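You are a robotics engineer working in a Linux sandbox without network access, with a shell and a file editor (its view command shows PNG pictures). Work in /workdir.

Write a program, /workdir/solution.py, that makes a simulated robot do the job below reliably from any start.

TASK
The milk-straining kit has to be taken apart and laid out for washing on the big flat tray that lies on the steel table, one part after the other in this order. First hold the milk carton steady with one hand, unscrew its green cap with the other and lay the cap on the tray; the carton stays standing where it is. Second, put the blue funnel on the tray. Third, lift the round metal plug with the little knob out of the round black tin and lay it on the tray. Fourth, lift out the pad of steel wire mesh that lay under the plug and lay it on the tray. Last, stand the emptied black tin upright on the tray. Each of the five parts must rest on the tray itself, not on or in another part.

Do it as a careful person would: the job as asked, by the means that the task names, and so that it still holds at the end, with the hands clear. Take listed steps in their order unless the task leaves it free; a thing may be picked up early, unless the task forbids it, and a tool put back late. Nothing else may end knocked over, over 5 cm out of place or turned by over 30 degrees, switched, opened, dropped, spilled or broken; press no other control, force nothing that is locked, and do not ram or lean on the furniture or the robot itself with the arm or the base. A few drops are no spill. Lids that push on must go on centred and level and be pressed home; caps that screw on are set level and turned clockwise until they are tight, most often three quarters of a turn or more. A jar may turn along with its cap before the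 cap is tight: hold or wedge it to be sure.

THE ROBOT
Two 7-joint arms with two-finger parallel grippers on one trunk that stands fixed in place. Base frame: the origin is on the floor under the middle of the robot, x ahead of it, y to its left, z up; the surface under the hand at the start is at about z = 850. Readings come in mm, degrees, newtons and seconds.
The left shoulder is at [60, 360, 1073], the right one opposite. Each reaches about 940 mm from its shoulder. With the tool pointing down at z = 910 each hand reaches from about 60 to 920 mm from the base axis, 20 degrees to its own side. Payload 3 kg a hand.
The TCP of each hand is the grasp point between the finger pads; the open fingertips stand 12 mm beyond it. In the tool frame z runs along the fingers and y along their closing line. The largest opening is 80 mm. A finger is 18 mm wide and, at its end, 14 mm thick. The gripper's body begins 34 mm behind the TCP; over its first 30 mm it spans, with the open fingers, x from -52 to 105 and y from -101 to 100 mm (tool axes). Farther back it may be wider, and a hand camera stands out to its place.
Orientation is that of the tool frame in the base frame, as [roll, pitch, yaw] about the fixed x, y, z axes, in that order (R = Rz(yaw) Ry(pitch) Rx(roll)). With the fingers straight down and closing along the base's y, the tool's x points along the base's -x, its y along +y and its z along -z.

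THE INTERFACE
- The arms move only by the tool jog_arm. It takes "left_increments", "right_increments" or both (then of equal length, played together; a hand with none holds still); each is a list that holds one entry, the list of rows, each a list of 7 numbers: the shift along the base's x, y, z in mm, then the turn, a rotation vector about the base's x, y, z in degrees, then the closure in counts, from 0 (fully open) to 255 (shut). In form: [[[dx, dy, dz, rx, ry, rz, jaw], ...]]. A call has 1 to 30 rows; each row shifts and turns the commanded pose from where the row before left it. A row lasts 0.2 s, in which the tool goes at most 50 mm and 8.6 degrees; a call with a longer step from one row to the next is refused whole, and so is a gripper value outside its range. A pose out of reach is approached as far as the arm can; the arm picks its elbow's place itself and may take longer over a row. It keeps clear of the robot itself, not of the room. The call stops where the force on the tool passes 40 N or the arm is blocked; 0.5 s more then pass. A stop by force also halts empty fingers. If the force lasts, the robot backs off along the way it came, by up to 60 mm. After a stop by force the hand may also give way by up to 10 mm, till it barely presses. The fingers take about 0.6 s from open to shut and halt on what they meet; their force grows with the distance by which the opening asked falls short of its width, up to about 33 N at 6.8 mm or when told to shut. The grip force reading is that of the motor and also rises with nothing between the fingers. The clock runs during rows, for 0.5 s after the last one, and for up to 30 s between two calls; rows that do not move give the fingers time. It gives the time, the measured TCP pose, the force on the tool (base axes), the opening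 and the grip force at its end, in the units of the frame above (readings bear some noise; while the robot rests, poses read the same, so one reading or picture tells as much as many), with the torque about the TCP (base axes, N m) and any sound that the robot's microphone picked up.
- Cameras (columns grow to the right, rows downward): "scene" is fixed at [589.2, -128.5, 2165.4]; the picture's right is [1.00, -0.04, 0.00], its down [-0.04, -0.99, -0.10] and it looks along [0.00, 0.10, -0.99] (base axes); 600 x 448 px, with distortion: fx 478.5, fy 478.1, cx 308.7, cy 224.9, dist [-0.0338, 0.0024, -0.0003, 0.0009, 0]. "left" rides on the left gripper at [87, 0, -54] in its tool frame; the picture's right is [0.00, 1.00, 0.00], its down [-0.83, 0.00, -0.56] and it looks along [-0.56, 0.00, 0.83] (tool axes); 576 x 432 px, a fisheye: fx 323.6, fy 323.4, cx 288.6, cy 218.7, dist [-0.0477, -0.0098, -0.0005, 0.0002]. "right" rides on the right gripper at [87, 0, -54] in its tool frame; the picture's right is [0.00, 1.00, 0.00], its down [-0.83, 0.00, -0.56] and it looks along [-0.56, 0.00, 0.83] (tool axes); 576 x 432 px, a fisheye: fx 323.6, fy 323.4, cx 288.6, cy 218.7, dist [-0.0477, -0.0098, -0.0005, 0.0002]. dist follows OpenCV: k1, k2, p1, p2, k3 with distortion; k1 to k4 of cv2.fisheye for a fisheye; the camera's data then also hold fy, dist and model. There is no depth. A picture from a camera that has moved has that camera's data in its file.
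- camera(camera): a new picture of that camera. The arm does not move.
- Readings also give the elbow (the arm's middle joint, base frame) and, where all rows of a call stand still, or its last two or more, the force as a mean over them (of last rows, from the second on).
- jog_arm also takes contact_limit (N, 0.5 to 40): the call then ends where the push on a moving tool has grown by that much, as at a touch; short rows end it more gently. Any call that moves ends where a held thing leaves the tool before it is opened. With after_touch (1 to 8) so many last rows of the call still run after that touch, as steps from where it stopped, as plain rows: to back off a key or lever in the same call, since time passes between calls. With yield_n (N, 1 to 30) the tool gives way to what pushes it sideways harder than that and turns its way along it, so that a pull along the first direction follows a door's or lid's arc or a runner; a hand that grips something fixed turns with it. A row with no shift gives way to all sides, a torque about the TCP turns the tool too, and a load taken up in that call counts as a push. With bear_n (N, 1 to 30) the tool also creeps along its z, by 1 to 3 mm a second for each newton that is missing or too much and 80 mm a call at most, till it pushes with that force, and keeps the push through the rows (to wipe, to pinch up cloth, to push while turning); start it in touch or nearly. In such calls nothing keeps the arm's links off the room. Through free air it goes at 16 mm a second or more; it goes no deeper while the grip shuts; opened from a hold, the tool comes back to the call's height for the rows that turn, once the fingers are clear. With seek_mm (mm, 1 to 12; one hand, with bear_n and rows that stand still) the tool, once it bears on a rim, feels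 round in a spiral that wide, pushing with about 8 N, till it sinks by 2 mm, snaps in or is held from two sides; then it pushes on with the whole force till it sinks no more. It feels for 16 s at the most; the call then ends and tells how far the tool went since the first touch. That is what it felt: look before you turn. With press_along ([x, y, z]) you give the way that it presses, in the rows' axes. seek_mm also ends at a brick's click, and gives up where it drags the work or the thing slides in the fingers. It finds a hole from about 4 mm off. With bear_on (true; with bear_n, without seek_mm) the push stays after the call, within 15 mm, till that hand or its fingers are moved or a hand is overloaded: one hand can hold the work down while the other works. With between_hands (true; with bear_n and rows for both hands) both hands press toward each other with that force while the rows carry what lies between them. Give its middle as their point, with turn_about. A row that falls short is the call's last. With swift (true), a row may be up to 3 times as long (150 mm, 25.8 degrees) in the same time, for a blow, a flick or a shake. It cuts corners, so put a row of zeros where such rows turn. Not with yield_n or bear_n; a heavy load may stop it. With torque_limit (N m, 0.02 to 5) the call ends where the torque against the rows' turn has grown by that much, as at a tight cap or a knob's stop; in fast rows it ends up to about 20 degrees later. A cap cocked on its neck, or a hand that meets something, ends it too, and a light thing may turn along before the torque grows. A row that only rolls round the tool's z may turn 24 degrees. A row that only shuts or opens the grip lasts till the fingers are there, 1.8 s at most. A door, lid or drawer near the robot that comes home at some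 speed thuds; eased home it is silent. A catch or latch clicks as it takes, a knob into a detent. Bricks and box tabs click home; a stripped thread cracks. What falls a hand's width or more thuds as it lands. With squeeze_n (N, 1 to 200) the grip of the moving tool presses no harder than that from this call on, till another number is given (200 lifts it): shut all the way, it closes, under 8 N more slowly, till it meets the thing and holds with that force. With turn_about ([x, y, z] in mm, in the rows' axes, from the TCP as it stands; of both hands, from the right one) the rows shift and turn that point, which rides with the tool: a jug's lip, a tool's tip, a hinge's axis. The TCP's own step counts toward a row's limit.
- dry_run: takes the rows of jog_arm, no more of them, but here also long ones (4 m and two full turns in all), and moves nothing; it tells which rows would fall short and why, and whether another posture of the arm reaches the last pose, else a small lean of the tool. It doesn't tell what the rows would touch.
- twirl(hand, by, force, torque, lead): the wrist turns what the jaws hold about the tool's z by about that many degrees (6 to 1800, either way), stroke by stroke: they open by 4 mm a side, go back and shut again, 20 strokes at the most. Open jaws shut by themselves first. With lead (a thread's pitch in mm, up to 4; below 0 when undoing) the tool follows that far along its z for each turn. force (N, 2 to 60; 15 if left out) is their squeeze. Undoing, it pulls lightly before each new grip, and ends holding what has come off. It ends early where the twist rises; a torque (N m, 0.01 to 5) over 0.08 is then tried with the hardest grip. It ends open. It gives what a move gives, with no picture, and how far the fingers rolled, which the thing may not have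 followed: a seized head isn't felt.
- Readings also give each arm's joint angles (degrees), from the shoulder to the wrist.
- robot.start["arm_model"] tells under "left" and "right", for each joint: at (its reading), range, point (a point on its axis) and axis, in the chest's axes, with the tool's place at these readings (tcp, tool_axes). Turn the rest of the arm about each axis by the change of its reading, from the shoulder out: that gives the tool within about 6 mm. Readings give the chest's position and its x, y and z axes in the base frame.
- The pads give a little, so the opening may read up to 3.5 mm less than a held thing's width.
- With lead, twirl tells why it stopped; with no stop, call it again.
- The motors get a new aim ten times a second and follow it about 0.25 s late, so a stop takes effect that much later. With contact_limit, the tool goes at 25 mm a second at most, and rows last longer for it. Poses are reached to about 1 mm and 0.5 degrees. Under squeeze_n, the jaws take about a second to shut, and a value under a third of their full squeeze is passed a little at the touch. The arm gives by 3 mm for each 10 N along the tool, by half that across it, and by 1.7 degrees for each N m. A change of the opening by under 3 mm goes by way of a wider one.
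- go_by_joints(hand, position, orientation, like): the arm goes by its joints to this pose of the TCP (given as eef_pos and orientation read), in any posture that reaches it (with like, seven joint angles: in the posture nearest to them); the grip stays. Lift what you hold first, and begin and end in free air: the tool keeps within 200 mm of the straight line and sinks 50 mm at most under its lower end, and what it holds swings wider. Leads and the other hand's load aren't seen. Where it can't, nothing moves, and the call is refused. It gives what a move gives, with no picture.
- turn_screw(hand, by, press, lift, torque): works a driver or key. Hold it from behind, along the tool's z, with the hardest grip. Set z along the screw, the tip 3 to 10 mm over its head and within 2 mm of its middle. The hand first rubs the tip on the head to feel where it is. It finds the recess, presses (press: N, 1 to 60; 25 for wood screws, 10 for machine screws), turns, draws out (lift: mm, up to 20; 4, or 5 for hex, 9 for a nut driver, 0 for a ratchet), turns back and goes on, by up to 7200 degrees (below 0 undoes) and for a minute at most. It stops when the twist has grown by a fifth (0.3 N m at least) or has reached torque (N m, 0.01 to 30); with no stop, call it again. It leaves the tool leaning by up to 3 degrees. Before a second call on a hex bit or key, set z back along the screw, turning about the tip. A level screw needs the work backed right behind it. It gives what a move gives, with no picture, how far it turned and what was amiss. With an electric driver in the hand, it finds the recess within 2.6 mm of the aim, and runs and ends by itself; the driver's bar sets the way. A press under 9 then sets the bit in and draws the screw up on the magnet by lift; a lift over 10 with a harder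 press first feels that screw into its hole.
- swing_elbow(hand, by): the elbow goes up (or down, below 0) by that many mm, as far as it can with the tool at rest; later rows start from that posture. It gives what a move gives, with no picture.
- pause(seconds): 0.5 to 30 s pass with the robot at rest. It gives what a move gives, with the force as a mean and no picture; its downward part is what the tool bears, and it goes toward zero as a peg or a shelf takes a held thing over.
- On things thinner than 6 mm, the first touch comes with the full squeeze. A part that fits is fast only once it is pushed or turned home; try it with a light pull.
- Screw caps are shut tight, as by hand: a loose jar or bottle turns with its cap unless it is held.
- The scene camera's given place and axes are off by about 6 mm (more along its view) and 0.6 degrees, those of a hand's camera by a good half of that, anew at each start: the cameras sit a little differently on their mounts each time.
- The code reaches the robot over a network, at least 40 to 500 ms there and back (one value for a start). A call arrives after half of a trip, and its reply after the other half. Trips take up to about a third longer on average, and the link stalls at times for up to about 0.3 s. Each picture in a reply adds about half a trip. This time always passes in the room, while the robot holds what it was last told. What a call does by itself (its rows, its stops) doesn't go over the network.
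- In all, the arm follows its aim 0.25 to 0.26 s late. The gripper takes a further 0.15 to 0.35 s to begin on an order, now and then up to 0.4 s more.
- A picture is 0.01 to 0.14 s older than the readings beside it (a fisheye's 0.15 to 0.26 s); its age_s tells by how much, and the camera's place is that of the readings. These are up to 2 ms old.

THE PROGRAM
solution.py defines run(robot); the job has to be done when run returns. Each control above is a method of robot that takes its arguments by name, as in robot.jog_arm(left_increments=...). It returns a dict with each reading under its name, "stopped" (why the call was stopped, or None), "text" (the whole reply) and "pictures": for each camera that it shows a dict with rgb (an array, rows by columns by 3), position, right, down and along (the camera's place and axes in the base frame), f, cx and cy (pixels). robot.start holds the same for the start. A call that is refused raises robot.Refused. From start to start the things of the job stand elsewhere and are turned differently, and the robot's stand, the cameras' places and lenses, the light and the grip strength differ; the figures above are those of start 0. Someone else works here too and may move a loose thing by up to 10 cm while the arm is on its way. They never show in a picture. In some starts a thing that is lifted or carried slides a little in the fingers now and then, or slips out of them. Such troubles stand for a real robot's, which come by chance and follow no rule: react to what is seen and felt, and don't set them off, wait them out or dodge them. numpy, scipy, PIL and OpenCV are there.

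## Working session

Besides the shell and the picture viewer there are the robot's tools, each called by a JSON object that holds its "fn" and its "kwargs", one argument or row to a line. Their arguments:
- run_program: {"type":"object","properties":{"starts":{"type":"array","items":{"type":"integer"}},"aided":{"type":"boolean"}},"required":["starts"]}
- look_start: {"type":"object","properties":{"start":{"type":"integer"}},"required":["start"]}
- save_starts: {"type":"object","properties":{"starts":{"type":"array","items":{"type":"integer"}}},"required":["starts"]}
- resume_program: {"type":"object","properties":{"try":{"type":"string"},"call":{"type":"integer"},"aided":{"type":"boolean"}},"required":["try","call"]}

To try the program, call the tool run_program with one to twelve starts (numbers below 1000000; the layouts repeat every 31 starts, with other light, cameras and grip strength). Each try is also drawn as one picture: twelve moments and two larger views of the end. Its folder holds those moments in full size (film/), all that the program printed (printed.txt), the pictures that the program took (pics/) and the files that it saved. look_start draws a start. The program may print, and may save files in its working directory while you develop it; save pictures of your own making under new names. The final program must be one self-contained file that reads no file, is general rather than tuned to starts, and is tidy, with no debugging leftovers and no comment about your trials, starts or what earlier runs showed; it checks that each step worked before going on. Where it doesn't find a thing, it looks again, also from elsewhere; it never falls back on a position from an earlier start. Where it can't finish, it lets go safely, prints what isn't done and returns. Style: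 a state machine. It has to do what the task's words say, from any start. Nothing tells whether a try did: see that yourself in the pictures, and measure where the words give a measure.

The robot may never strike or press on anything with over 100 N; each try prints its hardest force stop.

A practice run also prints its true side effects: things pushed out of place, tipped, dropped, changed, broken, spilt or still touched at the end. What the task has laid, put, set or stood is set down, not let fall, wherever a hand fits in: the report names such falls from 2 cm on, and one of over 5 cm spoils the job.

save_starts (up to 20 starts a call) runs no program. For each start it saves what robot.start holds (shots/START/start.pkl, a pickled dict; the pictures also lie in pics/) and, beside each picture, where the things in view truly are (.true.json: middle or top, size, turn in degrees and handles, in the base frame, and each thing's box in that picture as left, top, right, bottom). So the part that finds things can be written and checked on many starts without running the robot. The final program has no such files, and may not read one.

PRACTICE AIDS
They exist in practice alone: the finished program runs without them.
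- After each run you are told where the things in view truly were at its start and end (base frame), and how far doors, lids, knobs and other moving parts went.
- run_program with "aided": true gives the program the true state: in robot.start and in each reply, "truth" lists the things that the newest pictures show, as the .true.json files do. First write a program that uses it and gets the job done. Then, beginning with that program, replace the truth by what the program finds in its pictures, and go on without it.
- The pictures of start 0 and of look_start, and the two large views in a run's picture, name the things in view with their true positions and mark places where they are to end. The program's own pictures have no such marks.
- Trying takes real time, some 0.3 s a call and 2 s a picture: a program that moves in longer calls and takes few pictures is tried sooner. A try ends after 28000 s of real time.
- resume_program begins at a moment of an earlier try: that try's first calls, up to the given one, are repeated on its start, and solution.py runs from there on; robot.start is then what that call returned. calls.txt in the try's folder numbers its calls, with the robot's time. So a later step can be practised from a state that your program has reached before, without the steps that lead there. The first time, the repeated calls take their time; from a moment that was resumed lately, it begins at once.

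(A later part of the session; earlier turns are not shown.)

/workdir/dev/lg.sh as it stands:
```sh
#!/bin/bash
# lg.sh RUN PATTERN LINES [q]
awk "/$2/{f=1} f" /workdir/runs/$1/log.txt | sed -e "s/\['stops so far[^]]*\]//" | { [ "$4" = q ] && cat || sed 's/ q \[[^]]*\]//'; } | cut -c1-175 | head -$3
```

{"fn": "run_program", "kwargs": {
  "starts": [43,45,48,32,49,50,51,52,53,54],
  "aided": true
}}

```text
start 43: the program ran to its end; ended at 471 s after 190 calls; force stops 0; side effects: none; picture: runs/026_start43/film.png
truly, at the start (base frame, mm): long life milk carton middle [532.0, 97.0, 951.0], turned -82.0 degrees; funnel middle [311.0, -266.0, 912.0], turned -16.0 degrees; baking tray middle [912.0, -59.0, 860.0], turned 98.0 degrees; plug middle [370.0, 250.0, 902.0], turned -90.0 degrees; steel scourer middle [370.0, 250.0, 871.0], turned -90.0 degrees; cake tin middle [370.0, 250.0, 887.0], turned -90.0 degrees; lid middle [532.0, 97.0, 1051.0], turned -82.0 degrees; pastry brush middle [620.0, 400.0, 855.0], turned -78.0 degrees
truly, at the end (base frame, mm): long life milk carton middle [532.0, 97.0, 951.0], turned -82.0 degrees; funnel middle [848.0, -257.0, 916.0], turned 46.0 degrees; baking tray middle [912.0, -59.0, 860.0], turned 98.0 degrees; plug middle [809.0, 69.0, 867.0], turned -149.0 degrees; steel scourer middle [369.0, 250.0, 871.0], turned -90.0 degrees; cake tin middle [370.0, 250.0, 887.0], turned -90.0 degrees; deep steel basin middle [452.0, -490.0, 889.0], turned -90.0 degrees
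place (funnel): the part slipped from the left hand
FELL funnel [356.0, -247.0, 912.0] yaw -15.0 tilt 0
pick (funnel): the funnel was not where it had been
place (plug): the part slipped from the left hand
FELL plug [705.0, 195.0, 883.0] yaw -149.0 tilt 0
pick (plug): the plug was not where it had been
FELL plug [746.0, 103.0, 867.0] yaw -149.0 tilt 0
hover (plug): the plug has moved
pick (plug): the plug is nowhere to be seen
grasp (plug): the fingers did not close on the plug
Not laid on the tray: plug, pad, tin

start 45: the program ran to its end; ended at 731 s after 282 calls; force stops 0; side effects: steel scourer was dropped, not set down; picture: runs/026_start45/film.png
truly, at the start (base frame, mm): long life milk carton middle [523.0, 14.0, 951.0], turned 158.0 degrees; funnel middle [461.0, -213.0, 912.0], turned 63.0 degrees; baking tray middle [800.0, -60.0, 860.0], turned -90.0 degrees; plug middle [420.0, 200.0, 902.0], turned -90.0 degrees; steel scourer middle [420.0, 200.0, 871.0], turned -90.0 degrees; cake tin middle [420.0, 200.0, 887.0], turned -90.0 degrees; lid middle [523.0, 14.0, 1051.0], turned 158.0 degrees; pastry brush middle [670.0, 350.0, 855.0], turned -78.0 degrees
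truly, at the end (base frame, mm): long life milk carton middle [523.0, 14.0, 951.0], turned 158.0 degrees; funnel middle [826.0, -234.0, 916.0], turned 68.0 degrees; baking tray middle [800.0, -60.0, 860.0], turned -90.0 degrees; plug middle [693.0, -88.0, 867.0], turned -90.0 degrees; steel scourer middle [546.0, 227.0, 883.0], turned -96.0 degrees; cake tin middle [420.0, 200.0, 887.0], turned -90.0 degrees; deep steel basin middle [502.0, -540.0, 889.0], turned -90.0 degrees
place (cap): the part slipped from the right hand
FELL cap [657.0, -136.0, 859.0] yaw -40.0 tilt 0
place (funnel): the part slipped from the right hand
FELL funnel [451.0, -215.0, 912.0] yaw 64.0 tilt 0
pick (funnel): the funnel was not where it had been
place (plug): the part slipped from the left hand
FELL plug [616.0, 221.0, 883.0] yaw -85.0 tilt 0
pick (plug): the plug was not where it had been
pick (pad): the pad was not where it had been
place (pad): the part slipped from the left hand
FELL pad [546.0, 227.0, 883.0] yaw -96.0 tilt 116
hover (pad): the pad has moved
pick (pad): the pad is nowhere to be seen
Not laid on the tray: pad, tin

start 48: the program ran to its end; ended at 931 s after 337 calls; force stops 0; side effects: sink drain1 plug was dropped, not set down; plug was let fall 14 cm into its place; picture: runs/026_start48/film.png
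truly, at the start (base frame, mm): long life milk carton middle [451.0, 65.0, 951.0], turned 125.0 degrees; funnel middle [278.0, -207.0, 912.0], turned -95.0 degrees; baking tray middle [872.0, 0.0, 860.0], turned -173.0 degrees; plug middle [370.0, 250.0, 902.0], turned -90.0 degrees; steel scourer middle [370.0, 250.0, 871.0], turned -90.0 degrees; cake tin middle [370.0, 250.0, 887.0], turned -90.0 degrees; lid middle [451.0, 65.0, 1051.0], turned 125.0 degrees; pastry brush middle [620.0, 400.0, 855.0], turned -78.0 degrees
truly, at the end (base frame, mm): long life milk carton middle [451.0, 65.0, 951.0], turned 125.0 degrees; funnel middle [680.0, 71.0, 916.0], turned -57.0 degrees; baking tray middle [872.0, 0.0, 860.0], turned -173.0 degrees; plug middle [336.0, 249.0, 888.0], turned -65.0 degrees; steel scourer middle [379.0, 269.0, 871.0], turned -110.0 degrees; cake tin middle [370.0, 250.0, 887.0], turned -90.0 degrees; deep steel basin middle [452.0, -489.0, 889.0], turned -90.0 degrees
place (cap): the part slipped from the left hand
FELL cap [715.0, 30.0, 859.0] yaw -37.0 tilt 0
pick (cap): the cap was not where it had been
place (funnel): the part slipped from the left hand
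FELL funnel [666.0, -50.0, 916.0] yaw -52.0 tilt 0
pick (funnel): the funnel was not where it had been
place (plug): the part slipped from the left hand
FELL plug [336.0, 249.0, 888.0] yaw -65.0 tilt 45
pick (plug): the plug was not where it had been
pick (plug): the plug is nowhere to be seen
Not laid on the tray: plug, pad, tin

start 32: the program ran to its end; ended at 462 s after 215 calls; force stops 0; side effects: none; picture: runs/026_start32/film.png
truly, at the start (base frame, mm): long life milk carton middle [413.0, -45.0, 951.0], turned -152.0 degrees; funnel middle [378.0, -234.0, 912.0], turned -110.0 degrees; baking tray middle [804.0, -208.0, 860.0], turned -3.0 degrees; plug middle [420.0, 150.0, 902.0], turned -90.0 degrees; steel scourer middle [420.0, 150.0, 871.0], turned -90.0 degrees; cake tin middle [420.0, 150.0, 887.0], turned -90.0 degrees; lid middle [413.0, -45.0, 1051.0], turned -152.0 degrees; pastry brush middle [670.0, 300.0, 855.0], turned -78.0 degrees
truly, at the end (base frame, mm): long life milk carton middle [413.0, -46.0, 951.0], turned -152.0 degrees; funnel middle [643.0, -283.0, 916.0], turned -96.0 degrees; baking tray middle [804.0, -208.0, 860.0], turned -3.0 degrees; plug middle [608.0, -92.0, 867.0], turned -31.0 degrees; steel scourer middle [754.0, -108.0, 871.0], turned -85.0 degrees; cake tin middle [912.0, -222.0, 891.0], turned -61.0 degrees; deep steel basin middle [502.0, -589.0, 889.0], turned -90.0 degrees
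place (cap): the part slipped from the right hand
FELL cap [464.0, -107.0, 855.0] yaw 33.0 tilt 0
pick (cap): the cap was not where it had been
hover (funnel): the funnel has moved
place (funnel): the part slipped from the right hand
FELL funnel [531.0, -279.0, 928.0] yaw -100.0 tilt 13
pick (funnel): the funnel was not where it had been
place (plug): the part slipped from the left hand
FELL plug [581.0, 170.0, 863.0] yaw -87.0 tilt 0
pick (plug): the plug was not where it had been
place (pad): the part slipped from the left hand
FELL pad [628.0, 67.0, 867.0] yaw -83.0 tilt 0
pick (pad): the pad was not where it had been
place (tin): the part slipped from the right hand
FELL tin [762.0, 7.0, 906.0] yaw -88.0 tilt 12
pick (tin): the tin was not where it had been
All five parts lie on the tray.

start 49: the program ran to its end; ended at 490 s after 205 calls; force stops 0; side effects: milk/cap was dropped, not set down; funnel was dropped, not set down; picture: runs/026_start49/film.png
truly, at the start (base frame, mm): long life milk carton middle [478.0, -136.0, 951.0], turned 135.0 degrees; funnel middle [434.0, -289.0, 912.0], turned 174.0 degrees; baking tray middle [854.0, -34.0, 860.0], turned 2.0 degrees; plug middle [420.0, 200.0, 902.0], turned -90.0 degrees; steel scourer middle [420.0, 200.0, 871.0], turned -90.0 degrees; cake tin middle [420.0, 200.0, 887.0], turned -90.0 degrees; lid middle [478.0, -136.0, 1051.0], turned 135.0 degrees; pastry brush middle [670.0, 350.0, 855.0], turned -78.0 degrees
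truly, at the end (base frame, mm): long life milk carton middle [478.0, -136.0, 951.0], turned 135.0 degrees; funnel middle [642.0, 52.0, 916.0], turned -150.0 degrees; baking tray middle [854.0, -34.0, 860.0], turned 2.0 degrees; plug middle [790.0, 91.0, 871.0], turned 11.0 degrees; steel scourer middle [741.0, -155.0, 871.0], turned -52.0 degrees; cake tin middle [881.0, -43.0, 891.0], turned -165.0 degrees; deep steel basin middle [502.0, -540.0, 889.0], turned -90.0 degrees
place (cap): the part slipped from the left hand
FELL cap [482.0, 37.0, 855.0] yaw 163.0 tilt 0
place (funnel): the part slipped from the right hand
FELL funnel [596.0, -330.0, 912.0] yaw -152.0 tilt 0
pick (funnel): the funnel was not where it had been
place (plug): the part slipped from the left hand
FELL plug [721.0, 105.0, 871.0] yaw 7.0 tilt 140
pick (plug): the plug was not where it had been
place (pad): the part slipped from the right hand
FELL pad [670.0, -135.0, 871.0] yaw -93.0 tilt 0
place (tin): the part slipped from the right hand
FELL tin [439.0, 204.0, 887.0] yaw -87.0 tilt 0
pick (tin): the tin was not where it had been
All five parts lie on the tray.

start 50: the program ran to its end; ended at 449 s after 224 calls; force stops 1, the hardest at 40 N; side effects: tray was pushed out of place; picture: runs/026_start50/film.png
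truly, at the start (base frame, mm): long life milk carton middle [412.0, 6.0, 951.0], turned 135.0 degrees; funnel middle [372.0, -183.0, 912.0], turned -160.0 degrees; baking tray middle [865.0, -79.0, 860.0], turned -155.0 degrees; plug middle [370.0, 200.0, 902.0], turned -90.0 degrees; steel scourer middle [370.0, 200.0, 871.0], turned -90.0 degrees; cake tin middle [370.0, 200.0, 887.0], turned -90.0 degrees; lid middle [412.0, 6.0, 1051.0], turned 135.0 degrees; pastry brush middle [620.0, 350.0, 855.0], turned -78.0 degrees
truly, at the end (base frame, mm): long life milk carton middle [412.0, 6.0, 951.0], turned 135.0 degrees; funnel middle [730.0, -156.0, 916.0], turned -155.0 degrees; baking tray middle [945.0, -158.0, 860.0], turned -156.0 degrees; plug middle [898.0, -294.0, 867.0], turned -122.0 degrees; steel scourer middle [781.0, -333.0, 871.0], turned -120.0 degrees; cake tin middle [876.0, -59.0, 900.0], turned -55.0 degrees; deep steel basin middle [452.0, -540.0, 889.0], turned -90.0 degrees
place (cap): the part slipped from the left hand
FELL cap [639.0, 181.0, 855.0] yaw -85.0 tilt 180
pick (cap): the cap was not where it had been
place (funnel): the part slipped from the right hand
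FELL funnel [598.0, -162.0, 930.0] yaw -162.0 tilt 13
pick (funnel): the funnel was not where it had been
place (plug): the part slipped from the right hand
FELL plug [387.0, 201.0, 902.0] yaw -88.0 tilt 0
pick (plug): the plug was not where it had been
place (pad): the part slipped from the right hand
FELL pad [345.0, -111.0, 867.0] yaw -100.0 tilt 0
pick (pad): the pad was not where it had been
place (tin): the part slipped from the right hand
FELL tin [441.0, 189.0, 887.0] yaw -92.0 tilt 0
pick (tin): the tin was not where it had been
place (tin): the right arm fell short
recover (tin): the right arm fell short
place (tin): the right arm was stopped: stopped in row 4 (right hand): the force on the tool passed its limit at 40 N (the readings are from after the stop); the commanded pose is now the measured one
Not laid on the tray: tin

start 51: the program ran to its end; ended at 724 s after 248 calls; force stops 0; side effects: sink drain1 plug was dropped, not set down; plug was let fall 12 cm into its place; picture: runs/026_start51/film.png
truly, at the start (base frame, mm): long life milk carton middle [400.0, -71.0, 951.0], turned 178.0 degrees; funnel middle [451.0, -274.0, 912.0], turned 151.0 degrees; baking tray middle [870.0, -132.0, 860.0], turned -176.0 degrees; plug middle [320.0, 200.0, 902.0], turned -90.0 degrees; steel scourer middle [320.0, 200.0, 871.0], turned -90.0 degrees; cake tin middle [320.0, 200.0, 887.0], turned -90.0 degrees; lid middle [400.0, -71.0, 1051.0], turned 178.0 degrees; pastry brush middle [570.0, 350.0, 855.0], turned -78.0 degrees
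truly, at the end (base frame, mm): long life milk carton middle [400.0, -71.0, 951.0], turned 178.0 degrees; funnel middle [679.0, -44.0, 916.0], turned 159.0 degrees; baking tray middle [870.0, -132.0, 860.0], turned -176.0 degrees; plug middle [580.0, -126.0, 881.0], turned -97.0 degrees; steel scourer middle [321.0, 201.0, 871.0], turned -90.0 degrees; cake tin middle [320.0, 200.0, 887.0], turned -90.0 degrees; deep steel basin middle [402.0, -540.0, 889.0], turned -90.0 degrees
place (cap): the part slipped from the left hand
FELL cap [617.0, -17.0, 859.0] yaw -137.0 tilt 180
pick (cap): the cap was not where it had been
place (funnel): the part slipped from the right hand
FELL funnel [602.0, -140.0, 928.0] yaw 151.0 tilt 11
pick (funnel): the funnel was not where it had been
place (plug): the part slipped from the right hand
FELL plug [580.0, -126.0, 881.0] yaw -97.0 tilt 27
pick (plug): the plug was not where it had been
hover (plug): the right hand cannot bring the plug to the tray
pick (plug): the plug is nowhere to be seen
Not laid on the tray: plug, pad, tin

start 52: the program ran to its end; ended at 495 s after 223 calls; force stops 0; side effects: none; picture: runs/026_start52/film.png
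truly, at the start (base frame, mm): long life milk carton middle [510.0, -29.0, 951.0], turned -138.0 degrees; funnel middle [440.0, -371.0, 912.0], turned 170.0 degrees; baking tray middle [800.0, -110.0, 860.0], turned -90.0 degrees; plug middle [420.0, 150.0, 902.0], turned -90.0 degrees; steel scourer middle [420.0, 150.0, 871.0], turned -90.0 degrees; cake tin middle [420.0, 150.0, 887.0], turned -90.0 degrees; lid middle [510.0, -29.0, 1051.0], turned -138.0 degrees
truly, at the end (base frame, mm): long life milk carton middle [510.0, -29.0, 951.0], turned -139.0 degrees; funnel middle [816.0, -277.0, 916.0], turned 139.0 degrees; baking tray middle [800.0, -110.0, 860.0], turned -90.0 degrees; plug middle [673.0, 97.0, 871.0], turned -56.0 degrees; steel scourer middle [707.0, -72.0, 871.0], turned -94.0 degrees; cake tin middle [855.0, 48.0, 891.0], turned -64.0 degrees; deep steel basin middle [502.0, -590.0, 889.0], turned -90.0 degrees
place (cap): the part slipped from the right hand
FELL cap [638.0, -281.0, 859.0] yaw 50.0 tilt 0
pick (cap): the cap was not where it had been
place (funnel): the part slipped from the right hand
FELL funnel [522.0, -267.0, 912.0] yaw 142.0 tilt 0
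pick (funnel): the funnel was not where it had been
place (plug): the part slipped from the left hand
FELL plug [549.0, 197.0, 867.0] yaw -69.0 tilt 140
pick (plug): the plug was not where it had been
place (pad): the part slipped from the left hand
FELL pad [414.0, 157.0, 871.0] yaw -91.0 tilt 180
pick (pad): the pad was not where it had been
hover (tin): the tin has moved
place (tin): the part slipped from the left hand
FELL tin [470.0, 159.0, 887.0] yaw -88.0 tilt 0
pick (tin): the tin was not where it had been
All five parts lie on the tray.

start 53: the program ran to its end; ended at 460 s after 205 calls; force stops 0; side effects: none; picture: runs/026_start53/film.png
truly, at the start (base frame, mm): long life milk carton middle [337.0, -105.0, 951.0], turned -78.0 degrees; funnel middle [502.0, -182.0, 912.0], turned 59.0 degrees; baking tray middle [800.0, -60.0, 860.0], turned -90.0 degrees; plug middle [420.0, 200.0, 902.0], turned -90.0 degrees; steel scourer middle [420.0, 200.0, 871.0], turned -90.0 degrees; cake tin middle [420.0, 200.0, 887.0], turned -90.0 degrees; lid middle [337.0, -105.0, 1051.0], turned -78.0 degrees; pastry brush middle [670.0, 350.0, 855.0], turned -78.0 degrees
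truly, at the end (base frame, mm): long life milk carton middle [337.0, -105.0, 951.0], turned -79.0 degrees; funnel middle [832.0, -261.0, 916.0], turned -45.0 degrees; baking tray middle [800.0, -60.0, 860.0], turned -90.0 degrees; plug middle [687.0, 130.0, 867.0], turned -109.0 degrees; steel scourer middle [713.0, -113.0, 871.0], turned -112.0 degrees; cake tin middle [842.0, 45.0, 891.0], turned -129.0 degrees; deep steel basin middle [502.0, -540.0, 889.0], turned -90.0 degrees
place (cap): the part slipped from the left hand
FELL cap [491.0, 2.0, 855.0] yaw -65.0 tilt 0
pick (cap): the cap was not where it had been
place (funnel): the part slipped from the right hand
FELL funnel [407.0, -237.0, 912.0] yaw -49.0 tilt 0
pick (funnel): the funnel was not where it had been
place (plug): the part slipped from the left hand
FELL plug [456.0, 190.0, 884.0] yaw -93.0 tilt 36
pick (plug): the plug was not where it had been
place (pad): the part slipped from the left hand
FELL pad [575.0, 13.0, 878.0] yaw -111.0 tilt 25
pick (pad): the pad was not where it had been
place (tin): the part slipped from the left hand
FELL tin [705.0, 349.0, 896.0] yaw -121.0 tilt 5
pick (tin): the tin was not where it had been
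All five parts lie on the tray.

start 54: the program ran to its end; ended at 1082 s after 406 calls; force stops 0; side effects: plug was let fall 4 cm into its place; picture: runs/026_start54/film.png
truly, at the start (base frame, mm): long life milk carton middle [532.0, -113.0, 951.0], turned -66.0 degrees; funnel middle [405.0, -283.0, 912.0], turned -172.0 degrees; baking tray middle [800.0, -60.0, 860.0], turned -90.0 degrees; plug middle [420.0, 200.0, 902.0], turned -90.0 degrees; steel scourer middle [420.0, 200.0, 871.0], turned -90.0 degrees; cake tin middle [420.0, 200.0, 887.0], turned -90.0 degrees; lid middle [532.0, -113.0, 1051.0], turned -66.0 degrees; deep steel basin middle [502.0, -540.0, 889.0], turned -90.0 degrees
truly, at the end (base frame, mm): long life milk carton middle [532.0, -113.0, 951.0], turned -65.0 degrees; funnel middle [807.0, -250.0, 916.0], turned -172.0 degrees; baking tray middle [800.0, -60.0, 860.0], turned -90.0 degrees; plug middle [459.0, 188.0, 890.0], turned -88.0 degrees; steel scourer middle [418.0, 198.0, 871.0], turned -90.0 degrees; cake tin middle [420.0, 200.0, 887.0], turned -90.0 degrees; deep steel basin middle [502.0, -540.0, 889.0], turned -90.0 degrees
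place (cap): the part slipped from the left hand
FELL cap [571.0, -9.0, 855.0] yaw -66.0 tilt 0
pick (cap): the cap was not where it had been
place (funnel): the part slipped from the right hand
FELL funnel [699.0, -293.0, 916.0] yaw -175.0 tilt 0
pick (funnel): the funnel was not where it had been
place (plug): the part slipped from the left hand
FELL plug [459.0, 188.0, 890.0] yaw -88.0 tilt 59
pick (plug): the plug was not where it had been
pick (plug): the plug is nowhere to be seen
Not laid on the tray: plug, pad, tin
```

```bash
cd /workdir; for d in runs/0*; do f=$d/log.txt; [ -f $f ] || f=$d/printed.txt; grep -H 'left the tool' $f | grep -v DROP | cut -c1-150 | sed 's/q \[[^]]*\]//' ; done | head -60; ls runs | wc -l
```

```text
runs/006_start0/printed.txt:STOP stopped in row 3 (left hand): the held thing left the tool; the commanded pose is now the measured one
runs/007_start0/printed.txt:STOP stopped in row 5 (left hand): the held thing left the tool; the commanded pose is now the measured one
runs/007_start0/printed.txt:STOP stopped in row 5 (left hand): the held thing left the tool; the commanded pose is now the measured one
runs/007_start0/printed.txt:STOP stopped in row 5 (left hand): the held thing left the tool; the commanded pose is now the measured one
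runs/010_start12/log.txt:  83 t=210.6 jog4 r [370.4 248.7 912.1] F [-0.4  0.3  0. ] w 47.6 0.1  stopped in row 4 (right
runs/011_start12/log.txt:  91 t=225.3 jog4 r [379.8 222.8 904.6] F [-0.4 -1.3 -0.5] w 48.5 0.1  stopped in row 4 (right
runs/011_start4/log.txt:  70 t=190.3 jog17 l [546.4 161.7 969.8] F [ 1.4 -1.3 -0.7] w 0.0 24.3  stopped in row 1
runs/011_start6/log.txt:  94 t=223.7 jog4 l [404.8 181.5 905.5] F [-0.1 -0.1  0.2] w 53.7 0.0  stopped in row 4 (left h
runs/011_start6/log.txt:  108 t=254.6 jog4 l [403.  180.4 904. ] F [ 0.1  0.4 -0.6] w 54.4 0.7  stopped in row 4 (left 
runs/011_start8/log.txt:  90 t=229.0 jog4 l [396.  191.2 904.3] F [-0.7  0.5  0.2] w 49.5 0.1  stopped in row 4 (left h
runs/011_start8/log.txt:  104 t=260.5 jog4 l [392.2 206.8 904. ] F [-0.2 -0.2 -0.4] w 51.4 0.0  stopped in row 4 (left 
runs/011_start8/log.txt:  120 t=297.2 jog4 l [397.  186.2 903.4] F [ 0.2 -0.3  0.4] w 56.3 0.1  stopped in row 4 (left 
runs/014_start12/log.txt:  89 t=217.8 jog4 r [371.1 246.9 889.3] F [0.4 0.4 2.2] w 56.7 5.2  stopped in row 1 (right ha
runs/014_start12/log.txt:  101 t=239.4 jog4 r [374.3 246.3 888.9] F [0.4 1.1 0.8] w 59.2 1.5  stopped in row 1 (right h
runs/014_start12/log.txt:  111 t=258.5 jog4 r [376.2 249.6 890.4] F [ 0.2 -0.9  3.8] w 56.3 2.6  stopped in row 1 (righ
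runs/014_start12/log.txt:  123 t=278.4 jog4 r [376.7 251.9 889.3] F [-0.7  0.4  0.8] w 59.3 0.7  stopped in row 1 (righ
runs/014_start14/log.txt:  86 t=203.6 jog4 l [422.3 202.6 888.2] F [ 0.  -0.8 -0.3] w 59.1 1.2  stopped in row 1 (left 
runs/014_start14/log.txt:  98 t=224.5 jog4 l [423.  205.9 890.8] F [-0.3  0.8  3.8] w 56.2 1.0  stopped in row 1 (left 
runs/014_start14/log.txt:  108 t=243.7 jog4 l [424.4 204.5 887.9] F [0.  1.6 4.2] w 57.5 4.0  stopped in row 1 (left ha
runs/014_start14/log.txt:  127 t=281.5 jog4 l [421.7 207.9 903.1] F [-0.6 -0.1 -0.1] w 56.0 0.1  stopped in row 4 (left
runs/014_start14/log.txt:  138 t=301.8 jog1 l [408.3 212.  890.2] F [0.  0.  0.2] w 70.6 0.1  stopped in row 1 (left ha
runs/014_start14/log.txt:  149 t=321.9 jog1 l [405.8 214.6 891.1] F [0.2 0.7 1. ] w 56.4 3.3  stopped in row 1 (left ha
runs/014_start16/log.txt:  91 t=261.7 jog1 r [369.2 249.6 886.5] F [ 0.3  0.4 -0.7] w 62.5 16.9  stopped in row 1 (righ
runs/014_start16/log.txt:  92 t=263.1 jog4 r [369.6 249.9 890. ] F [-0.3  0.3  0. ] w 56.2 0.7  stopped in row 2 (right
runs/014_start16/log.txt:  101 t=284.5 jog1 r [366.9 248.  887.1] F [-0.3 -0.6 -0.7] w 69.8 0.1  stopped in row 1 (righ
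runs/014_start16/log.txt:  111 t=307.7 jog4 r [367.  245.6 906.9] F [-0.1  0.2 -0.4] w 70.9 0.0  stopped in row 4 (righ
runs/014_start16/log.txt:  120 t=330.4 jog1 r [372.7 243.5 887.5] F [ 0.3 -0.2  0.1] w 71.0 0.0  stopped in row 1 (righ
runs/014_start16/log.txt:  131 t=356.1 jog1 r [373.9 244.  885.5] F [ 1.  -1.3  0. ] w 63.0 18.6  stopped in row 1 (rig
runs/014_start16/log.txt:  132 t=357.4 jog4 r [374.  243.8 885.5] F [ 0.   0.  -0.3] w 55.0 5.0  stopped in row 1 (righ
runs/014_start16/log.txt:  141 t=380.0 jog1 r [372.5 244.  886.4] F [1.  0.2 0.8] w 59.7 2.2  stopped in row 1 (right h
runs/014_start16/log.txt:  154 t=407.4 jog4 r [376.  245.2 890. ] F [ 0.5 -0.7  2.1] w 58.7 7.9  stopped in row 1 (righ
runs/014_start16/log.txt:  165 t=433.2 jog1 r [376.  242.5 888. ] F [0.4 0.2 0. ] w 61.1 14.0  stopped in row 1 (right 
runs/014_start17/log.txt:  95 t=212.0 jog29 r [ 481.5  200.2 1025.3] F [ 0.5 -1.  -0.2] w 56.0 0.0  stopped in row 10 (
runs/014_start18/log.txt:  86 t=203.4 jog1 l [416.7 199.2 885.2] F [-0.7  0.  -0.4] w 54.7 6.1  stopped in row 1 (left 
runs/014_start18/log.txt:  96 t=222.5 jog1 l [429.6 208.1 890.8] F [ 0.2 -0.4  0.2] w 57.3 3.3  stopped in row 1 (left 
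runs/014_start18/log.txt:  108 t=243.1 jog1 l [429.2 207.6 890.6] F [-0.5  0.3  0.4] w 58.8 0.9  stopped in row 1 (left
runs/014_start18/log.txt:  118 t=261.6 jog1 l [427.6 205.9 890.2] F [0.3 0.  0.2] w 68.7 2.7  stopped in row 1 (left ha
runs/014_start2/log.txt:  87 t=212.5 jog4 r [372.  200.6 898.8] F [-0.2  0.4  0.3] w 69.9 0.1  stopped in row 3 (right 
runs/014_start7/log.txt:  87 t=205.7 jog4 l [369.4 249.5 908.6] F [-1.4  0.3  0.4] w 70.9 0.1  stopped in row 4 (left h
runs/014_start9/log.txt:  95 t=234.6 jog4 r [370.  196.5 887.5] F [ 1.2 -0.2  0.2] w 59.0 0.0  stopped in row 1 (right 
runs/014_start9/log.txt:  104 t=254.7 jog1 r [368.5 195.2 885.9] F [-0.4  0.5 -1.5] w 56.2 3.3  stopped in row 1 (right
runs/021_start17/log.txt:  29 t=82.9 jog21 l [ 380.   520.5 1111.2] F [ 0.  -0.4 -0.1] w 0.0 16.6  stopped in row 21 (l
runs/021_start22/log.txt:  112 t=280.0 jog22 l [443.  111.4 995.9] F [-0.1  0.3 -1. ] w 0.0 31.1  stopped in row 8 (lef
runs/021_start22/log.txt:  131 t=315.7 jog23 l [621.   77.5 968.8] F [ 1.3 -0.3 -1.4] w 0.0 32.4  stopped in row 16 (le
runs/022_start30/log.txt:  169 t=376.9 jog10 l [420.8 136.  893.1] F [-0.3 -0.1 -0.3] w 60.9 1.5  stopped in row 2 (lef
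runs/023_start17/log.txt:  52 t=125.9 jog27 l [ 537.1  -84.6 1046.8] F [1.4 0.7 0. ] w 0.0 24.2  stopped in row 16 (left hand)
runs/023_start22/log.txt:  108 t=279.6 jog23 l [398.9 191.2 956.3] F [ 0.3 -0.6  0.7] w 0.0 29.4  stopped in row 4 (lef
runs/024_start30/log.txt:  99 t=235.2 jog4 l [371.  148.9 936.7] F [-0.4  0.3  0.5] w 0.0 18.8  stopped in row 4 (left 
runs/024_start34/log.txt:  89 t=256.3 jog4 r [ 597.4 -134.2  980.3] F [ 0.1 -0.2  1.1] w 0.0 6.7  stopped in row 4 (rig
runs/024_start34/log.txt:  180 t=466.3 jog1 l [411.5 217.9 893.3] F [-0.2 -0.4  0. ] w 60.9 0.3  stopped in row 1 (left
runs/024_start34/log.txt:  192 t=497.4 jog19 l [507.3 170.9 978.7] F [ 0.9 -1.3 -1.1] w 0.2 23.2  stopped in row 10 (le
runs/024_start38/log.txt:  124 t=332.0 jog4 l [561.4 164.  898. ] F [ 0.  -0.9  0. ] w 0.0 0.0  stopped in row 4 (left 
runs/024_start38/log.txt:  215 t=558.3 jog30 r [ 401.   181.4 1000.4] F [1.5 0.  1.9] w 0.2 34.3  stopped in row 9 (rig
runs/025_start30/log.txt:  99 t=240.0 jog4 l [370.8 150.4 937.3] F [ 0.5 -0.9 -0.8] w 0.0 19.3  stopped in row 4 (left 
runs/025_start30/log.txt:  185 t=420.0 jog28 l [619.8 -12.3 935.4] F [ 0.3 -0.3 -0.2] w 0.3 27.0  stopped in row
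runs/025_start34/log.txt:  131 t=349.5 jog4 l [380.4 236.9 938.9] F [ 0.5  0.3 -0.2] w 0.2 21.1  stopped in row 4 (left
runs/025_start34/log.txt:  142 t=374.1 jog4 l [375.7 235.7 937.1] F [ 0.2 -0.4 -0.4] w 0.0 23.8  stopped in row 4 (left
runs/025_start34/log.txt:  197 t=510.1 jog10 l [414.2 217.9 892.4] F [ 0.3  0.1 -0.1] w 60.9 1.1  stopped in row 1 (lef
runs/025_start35/log.txt:  187 t=435.6 jog23 l [467.4 208.8 991.9] F [-0.1 -0.3 -0.4] w 0.0 24.9  stopped in row 8 (lef
runs/026_start43/log.txt:  103 t=243.0 jog13 l [760.8  63.1 906.7] F [-0.6 -0.1 -0.7] w 0.0 26.2  stopped in row
121
```

```bash
cd /workdir/dev && ./lg.sh 026_start50 'FELL tin' 200 q | grep -v ' fit ' | cut -c1-170 | head -60
```

```text
FELL tin [441.0, 189.0, 887.0] yaw -92.0 tilt 0
     see tin 0.78 seen 1.00 [441.5 188.3] z 850 yaw 0.0  err [ 0.5 -0.7] 
pick (tin): the tin was not where it had been
STATE recover tin cpu 38
STATE pick tin cpu 38
  185 t=389.2 jog6 r [ 388.9  226.6 1123.8] F [ 0.2  0.8 -0.8] w 80.0 0.0 q [ 53  24  16  79 -24  82 -72]  
     see tin 0.79 seen 1.00 [442.1 189.4] z 850 yaw 0.0  err [1.1 0.4] 
STATE hover tin cpu 39
  187 t=393.8 jog16 r [342.8 197.7 962.7] F [0.1 0.  0.3] w 80.0 0.1 q [ 54  20  10 108  -4  52 -19]  
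     see tin 0.63 seen 0.53 [439.4 191.3] z 850 yaw 0.0  err [-1.6  2.3] 
STATE grasp tin cpu 40
  189 t=395.6 jog5 r [341.2 197.5 953.4] F [ 0.1 -0.4 -0.2] w 44.0 0.2 q [ 54  21  10 109  -5  51 -19]  
  190 t=399.2 jog15 r [342.6 197.8 897.8] F [-0.2 -0.1 -0.6] w 44.0 0.0 q [ 54  26  10 110  -6  44 -18]  
   TRUTH moved tin [441.0, 189.0, 887.0] -> [439.0, 184.0, 887.0] yaw -95.0 tilt 0
  191 t=400.6 jog1 r [342.6 197.8 898. ] F [-0.8 -0.5  2.3] w 2.9 39.9 q [ 54  26  10 110  -6  44 -18]  
  192 t=402.0 jog4 r [342.5 198.1 922.8] F [ 1.4 -1.  -3.5] w 2.9 39.9 q [ 53  24  10 110  -5  47 -18]  
STATE place tin cpu 40
   TRUTH moved funnel [641.0, -76.0, 916.0] -> [728.0, -156.0, 915.0] yaw -155.0 tilt 0
   TRUTH moved tray [865.0, -79.0, 860.0] -> [945.0, -158.0, 860.0] yaw -156.0 tilt 0
   TRUTH moved plug [820.0, -216.0, 867.0] -> [898.0, -294.0, 867.0] yaw -122.0 tilt 0
   TRUTH moved cap [747.0, 42.0, 859.0] -> [829.0, -35.0, 859.0] yaw -78.0 tilt 180
  193 t=408.8 jog29 r [ 794.2 -115.4  942.1] F [-1.   0.5 13.5] w 4.7 39.8 q [  15   51    6   59   -5   70 -105]  
place (tin): the right arm fell short
STATE recover tin cpu 40
  194 t=409.6 jog1 r [ 794.2 -115.4  942.1] F [-2.  -0.4 14.7] w 4.7 39.9 q [  15   51    6   59   -5   70 -105]  
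  195 t=410.6 jog2 r [ 794.5 -115.6  945.8] F [-0.2 -0.4 -0.3] w 4.6 40.2 q [  15   51    6   60   -5   69 -105]  
recover (tin): the right arm fell short
STATE recover tin cpu 40
  196 t=411.4 jog1 r [ 794.5 -115.4  946.2] F [-0.1  0.3  0.3] w 4.6 39.9 q [  15   50    6   60   -5   69 -105]  
  197 t=412.4 jog2 r [ 794.6 -115.9  961.7] F [-0.2 -1.4  0.3] w 4.7 39.7 q [  15   50    6   59   -5   71 -105]  
STATE place tin cpu 40
  198 t=414.6 jog6 r [ 793.9 -115.8  942.2] F [-2.2 -1.8 14. ] w 5.0 39.9 q [  15   51    6   60   -5   70 -105]  
place (tin): the right arm fell short
STATE recover tin cpu 41
  199 t=415.4 jog1 r [ 793.9 -115.8  942.1] F [-3.8 -3.5 16. ] w 5.0 39.8 q [  15   51    6   60   -5   70 -105]  
  200 t=416.4 jog2 r [ 794.  -114.6  945.7] F [ 0.  -0.1  0.3] w 4.9 40.5 q [  15   51    6   60   -5   69 -105]  
recover (tin): the right arm fell short
STATE recover tin cpu 41
  201 t=417.2 jog1 r [ 794.1 -114.7  945.9] F [0.1 0.5 0.1] w 4.9 40.0 q [  15   51    6   60   -5   69 -105]  
  202 t=418.2 jog2 r [ 793.4 -115.4  961.2] F [ 0.4 -0.5  0.1] w 4.7 39.8 q [  15   50    6   59   -5   71 -105]  
STATE place tin cpu 41
  203 t=419.8 jog6 r [ 791.9 -114.   944.8] F [ 1.2  0.3 -0.4] w 4.5 40.2 q [  15   50    6   61   -5   69 -105] stopped in row 4 (right hand): the force on the tool pass
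place (tin): the right arm was stopped: stopped in row 4 (right hand): the force on the tool passed its limit at 40 N (the readings are from after the stop); the commande
STATE recover tin cpu 41
  204 t=420.6 jog1 r [ 791.9 -113.9  944.9] F [-1.  -1.3  0.2] w 4.5 40.2 q [  15   50    6   61   -5   69 -105]  
  205 t=421.6 jog2 r [ 792.3 -114.2  960.5] F [-0.9 -2.   0. ] w 4.5 40.6 q [  15   50    6   60   -5   71 -105]  
STATE place tin cpu 41
  206 t=423.9 jog6 r [ 793.3 -115.   944. ] F [-5.2 -1.2 17.4] w 4.5 39.3 q [  15   52    6   58   -6   71 -105]  
place (tin): the right arm fell short
STATE recover tin cpu 42
  207 t=424.6 jog1 r [ 793.4 -115.4  944. ] F [-3.8 -0.7 24. ] w 4.5 39.6 q [  15   52    6   58   -6   71 -105]  
  208 t=425.6 jog2 r [ 794.2 -115.3  944.9] F [ 0.4  0.6 -0.8] w 4.4 40.3 q [  15   51    6   60   -6   70 -105]  
recover (tin): the right arm fell short
STATE recover tin cpu 42
  209 t=426.4 jog1 r [ 794.2 -115.3  944.9] F [-0.2  0.8 -1.2] w 4.4 39.7 q [  15   51    6   60   -6   70 -105]  
  210 t=427.4 jog2 r [ 795.  -115.2  960.2] F [-0.5 -1.5  0.4] w 4.8 39.9 q [  15   51    6   58   -6   72 -105]  
STATE place tin cpu 42
  211 t=429.7 jog6 r [ 793.7 -114.8  942.5] F [ 0.9 -0.8 12.2] w 4.6 39.7 q [  15   51    7   59   -6   70 -105]  
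place (tin): the right arm fell short
STATE recover tin cpu 42
```

```bash
cd /workdir && ls runs/026_start50 | grep -v pkl; ls runs/026_start50/film; grep -E '^ *(17[5-9]|18[0-9]|19[0-3])\b' runs/026_start50/calls.txt | cut -c1-300; cd dev; ./lg.sh 026_start50 'STATE pick tin' 45 q | grep -v ' fit ' | cut -c1-170
```

```text
calls.txt
film
film.png
log.txt
pics
printed.txt
solution.py
00_0s.png
01_20s.png
02_46s.png
03_81s.png
04_107s.png
05_129s.png
06_164s.png
07_202s.png
08_250s.png
09_300s.png
10_369s.png
11_449s.png
175 372.5 s jog_arm
176 374.1 s jog_arm
177 375.5 s jog_arm
178 378.3 s jog_arm
179 379.5 s jog_arm
180 380.3 s jog_arm
181 381.7 s jog_arm
182 382.9 s jog_arm
183 386.3 s jog_arm
184 386.4 s camera
185 389.2 s jog_arm
186 389.2 s camera
187 393.8 s jog_arm
188 393.9 s camera
189 395.6 s jog_arm
190 399.2 s jog_arm
191 400.6 s jog_arm
192 402.0 s jog_arm
193 408.8 s jog_arm
STATE pick tin cpu 35
  170 t=363.2 jog24 r [ 354.   263.9 1121.1] F [-0.1 -0.2 -0.8] w 80.2 0.1 q [ 62  42  12  48 -19 106 -36]  
     see tin 0.74 seen 1.00 [374.  200.4] z 850 yaw 0.0  err [4.  0.4] 
STATE hover tin cpu 36
  172 t=366.9 jog11 r [278.7 172.5 965.7] F [-0.2 -0.5  0.1] w 80.2 0.1 q [ 51  12  18 120  -5  48 -35]  
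     see tin 0.58 seen 0.57 [372.4 202.1] z 850 yaw 0.0  err [2.4 2.1] 
STATE grasp tin cpu 37
  174 t=368.7 jog5 r [277.7 173.7 955. ] F [ 0.1  0.3 -0.6] w 44.2 0.0 q [ 51  13  18 120  -6  47 -34]  
  175 t=372.5 jog16 r [277.  174.  898.1] F [ 0.9 -0.2 -0.1] w 44.2 0.0 q [ 54  19  14 122  -7  40 -33]  
   TRUTH moved tin [370.0, 200.0, 887.0] -> [373.0, 194.0, 887.0] yaw -94.0 tilt 0
  176 t=374.1 jog1 r [277.4 174.4 898.6] F [1.  1.3 1.5] w 2.7 40.0 q [ 54  19  14 121  -7  41 -33]  
  177 t=375.5 jog4 r [277.2 173.6 923.1] F [ 0.   0.2 -3.6] w 2.7 40.0 q [ 53  16  15 121  -6  44 -34]  
STATE place tin cpu 37
  179 t=379.5 jog1 r [ 428.3  155.  1025. ] F [-0.1  0.1  0.1] w 0.0 31.5 q [ 44  17  12 103  -4  61 -53] DROP: the held thing left the tool 
place (tin): the part slipped from the right hand
STATE recover tin cpu 37
  180 t=380.3 jog1 r [ 428.4  155.  1025. ] F [ 1.   0.  -0.2] w 0.0 31.1 q [ 44  17  12 103  -4  61 -53]  
  181 t=381.7 jog1 r [ 428.3  155.  1025. ] F [-0.1 -0.2  1. ] w 43.9 0.0 q [ 44  17  12 103  -4  61 -53]  
  182 t=382.9 jog3 r [ 427.4  154.2 1060.7] F [ 0.  -0.3 -0.1] w 43.9 0.0 q [ 43  15  12 100  -4  65 -54]  
STATE pick tin cpu 37
  183 t=386.3 jog10 r [ 470.3  230.8 1120.1] F [-0.2 -0.4  0.7] w 80.0 0.1 q [ 52  36  13  61 -25  89 -75]  
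FELL tin [441.0, 189.0, 887.0] yaw -92.0 tilt 0
     see tin 0.78 seen 1.00 [441.5 188.3] z 850 yaw 0.0  err [ 0.5 -0.7] 
pick (tin): the tin was not where it had been
STATE recover tin cpu 38
STATE pick tin cpu 38
  185 t=389.2 jog6 r [ 388.9  226.6 1123.8] F [ 0.2  0.8 -0.8] w 80.0 0.0 q [ 53  24  16  79 -24  82 -72]  
     see tin 0.79 seen 1.00 [442.1 189.4] z 850 yaw 0.0  err [1.1 0.4] 
STATE hover tin cpu 39
  187 t=393.8 jog16 r [342.8 197.7 962.7] F [0.1 0.  0.3] w 80.0 0.1 q [ 54  20  10 108  -4  52 -19]  
     see tin 0.63 seen 0.53 [439.4 191.3] z 850 yaw 0.0  err [-1.6  2.3] 
STATE grasp tin cpu 40
  189 t=395.6 jog5 r [341.2 197.5 953.4] F [ 0.1 -0.4 -0.2] w 44.0 0.2 q [ 54  21  10 109  -5  51 -19]  
  190 t=399.2 jog15 r [342.6 197.8 897.8] F [-0.2 -0.1 -0.6] w 44.0 0.0 q [ 54  26  10 110  -6  44 -18]  
```

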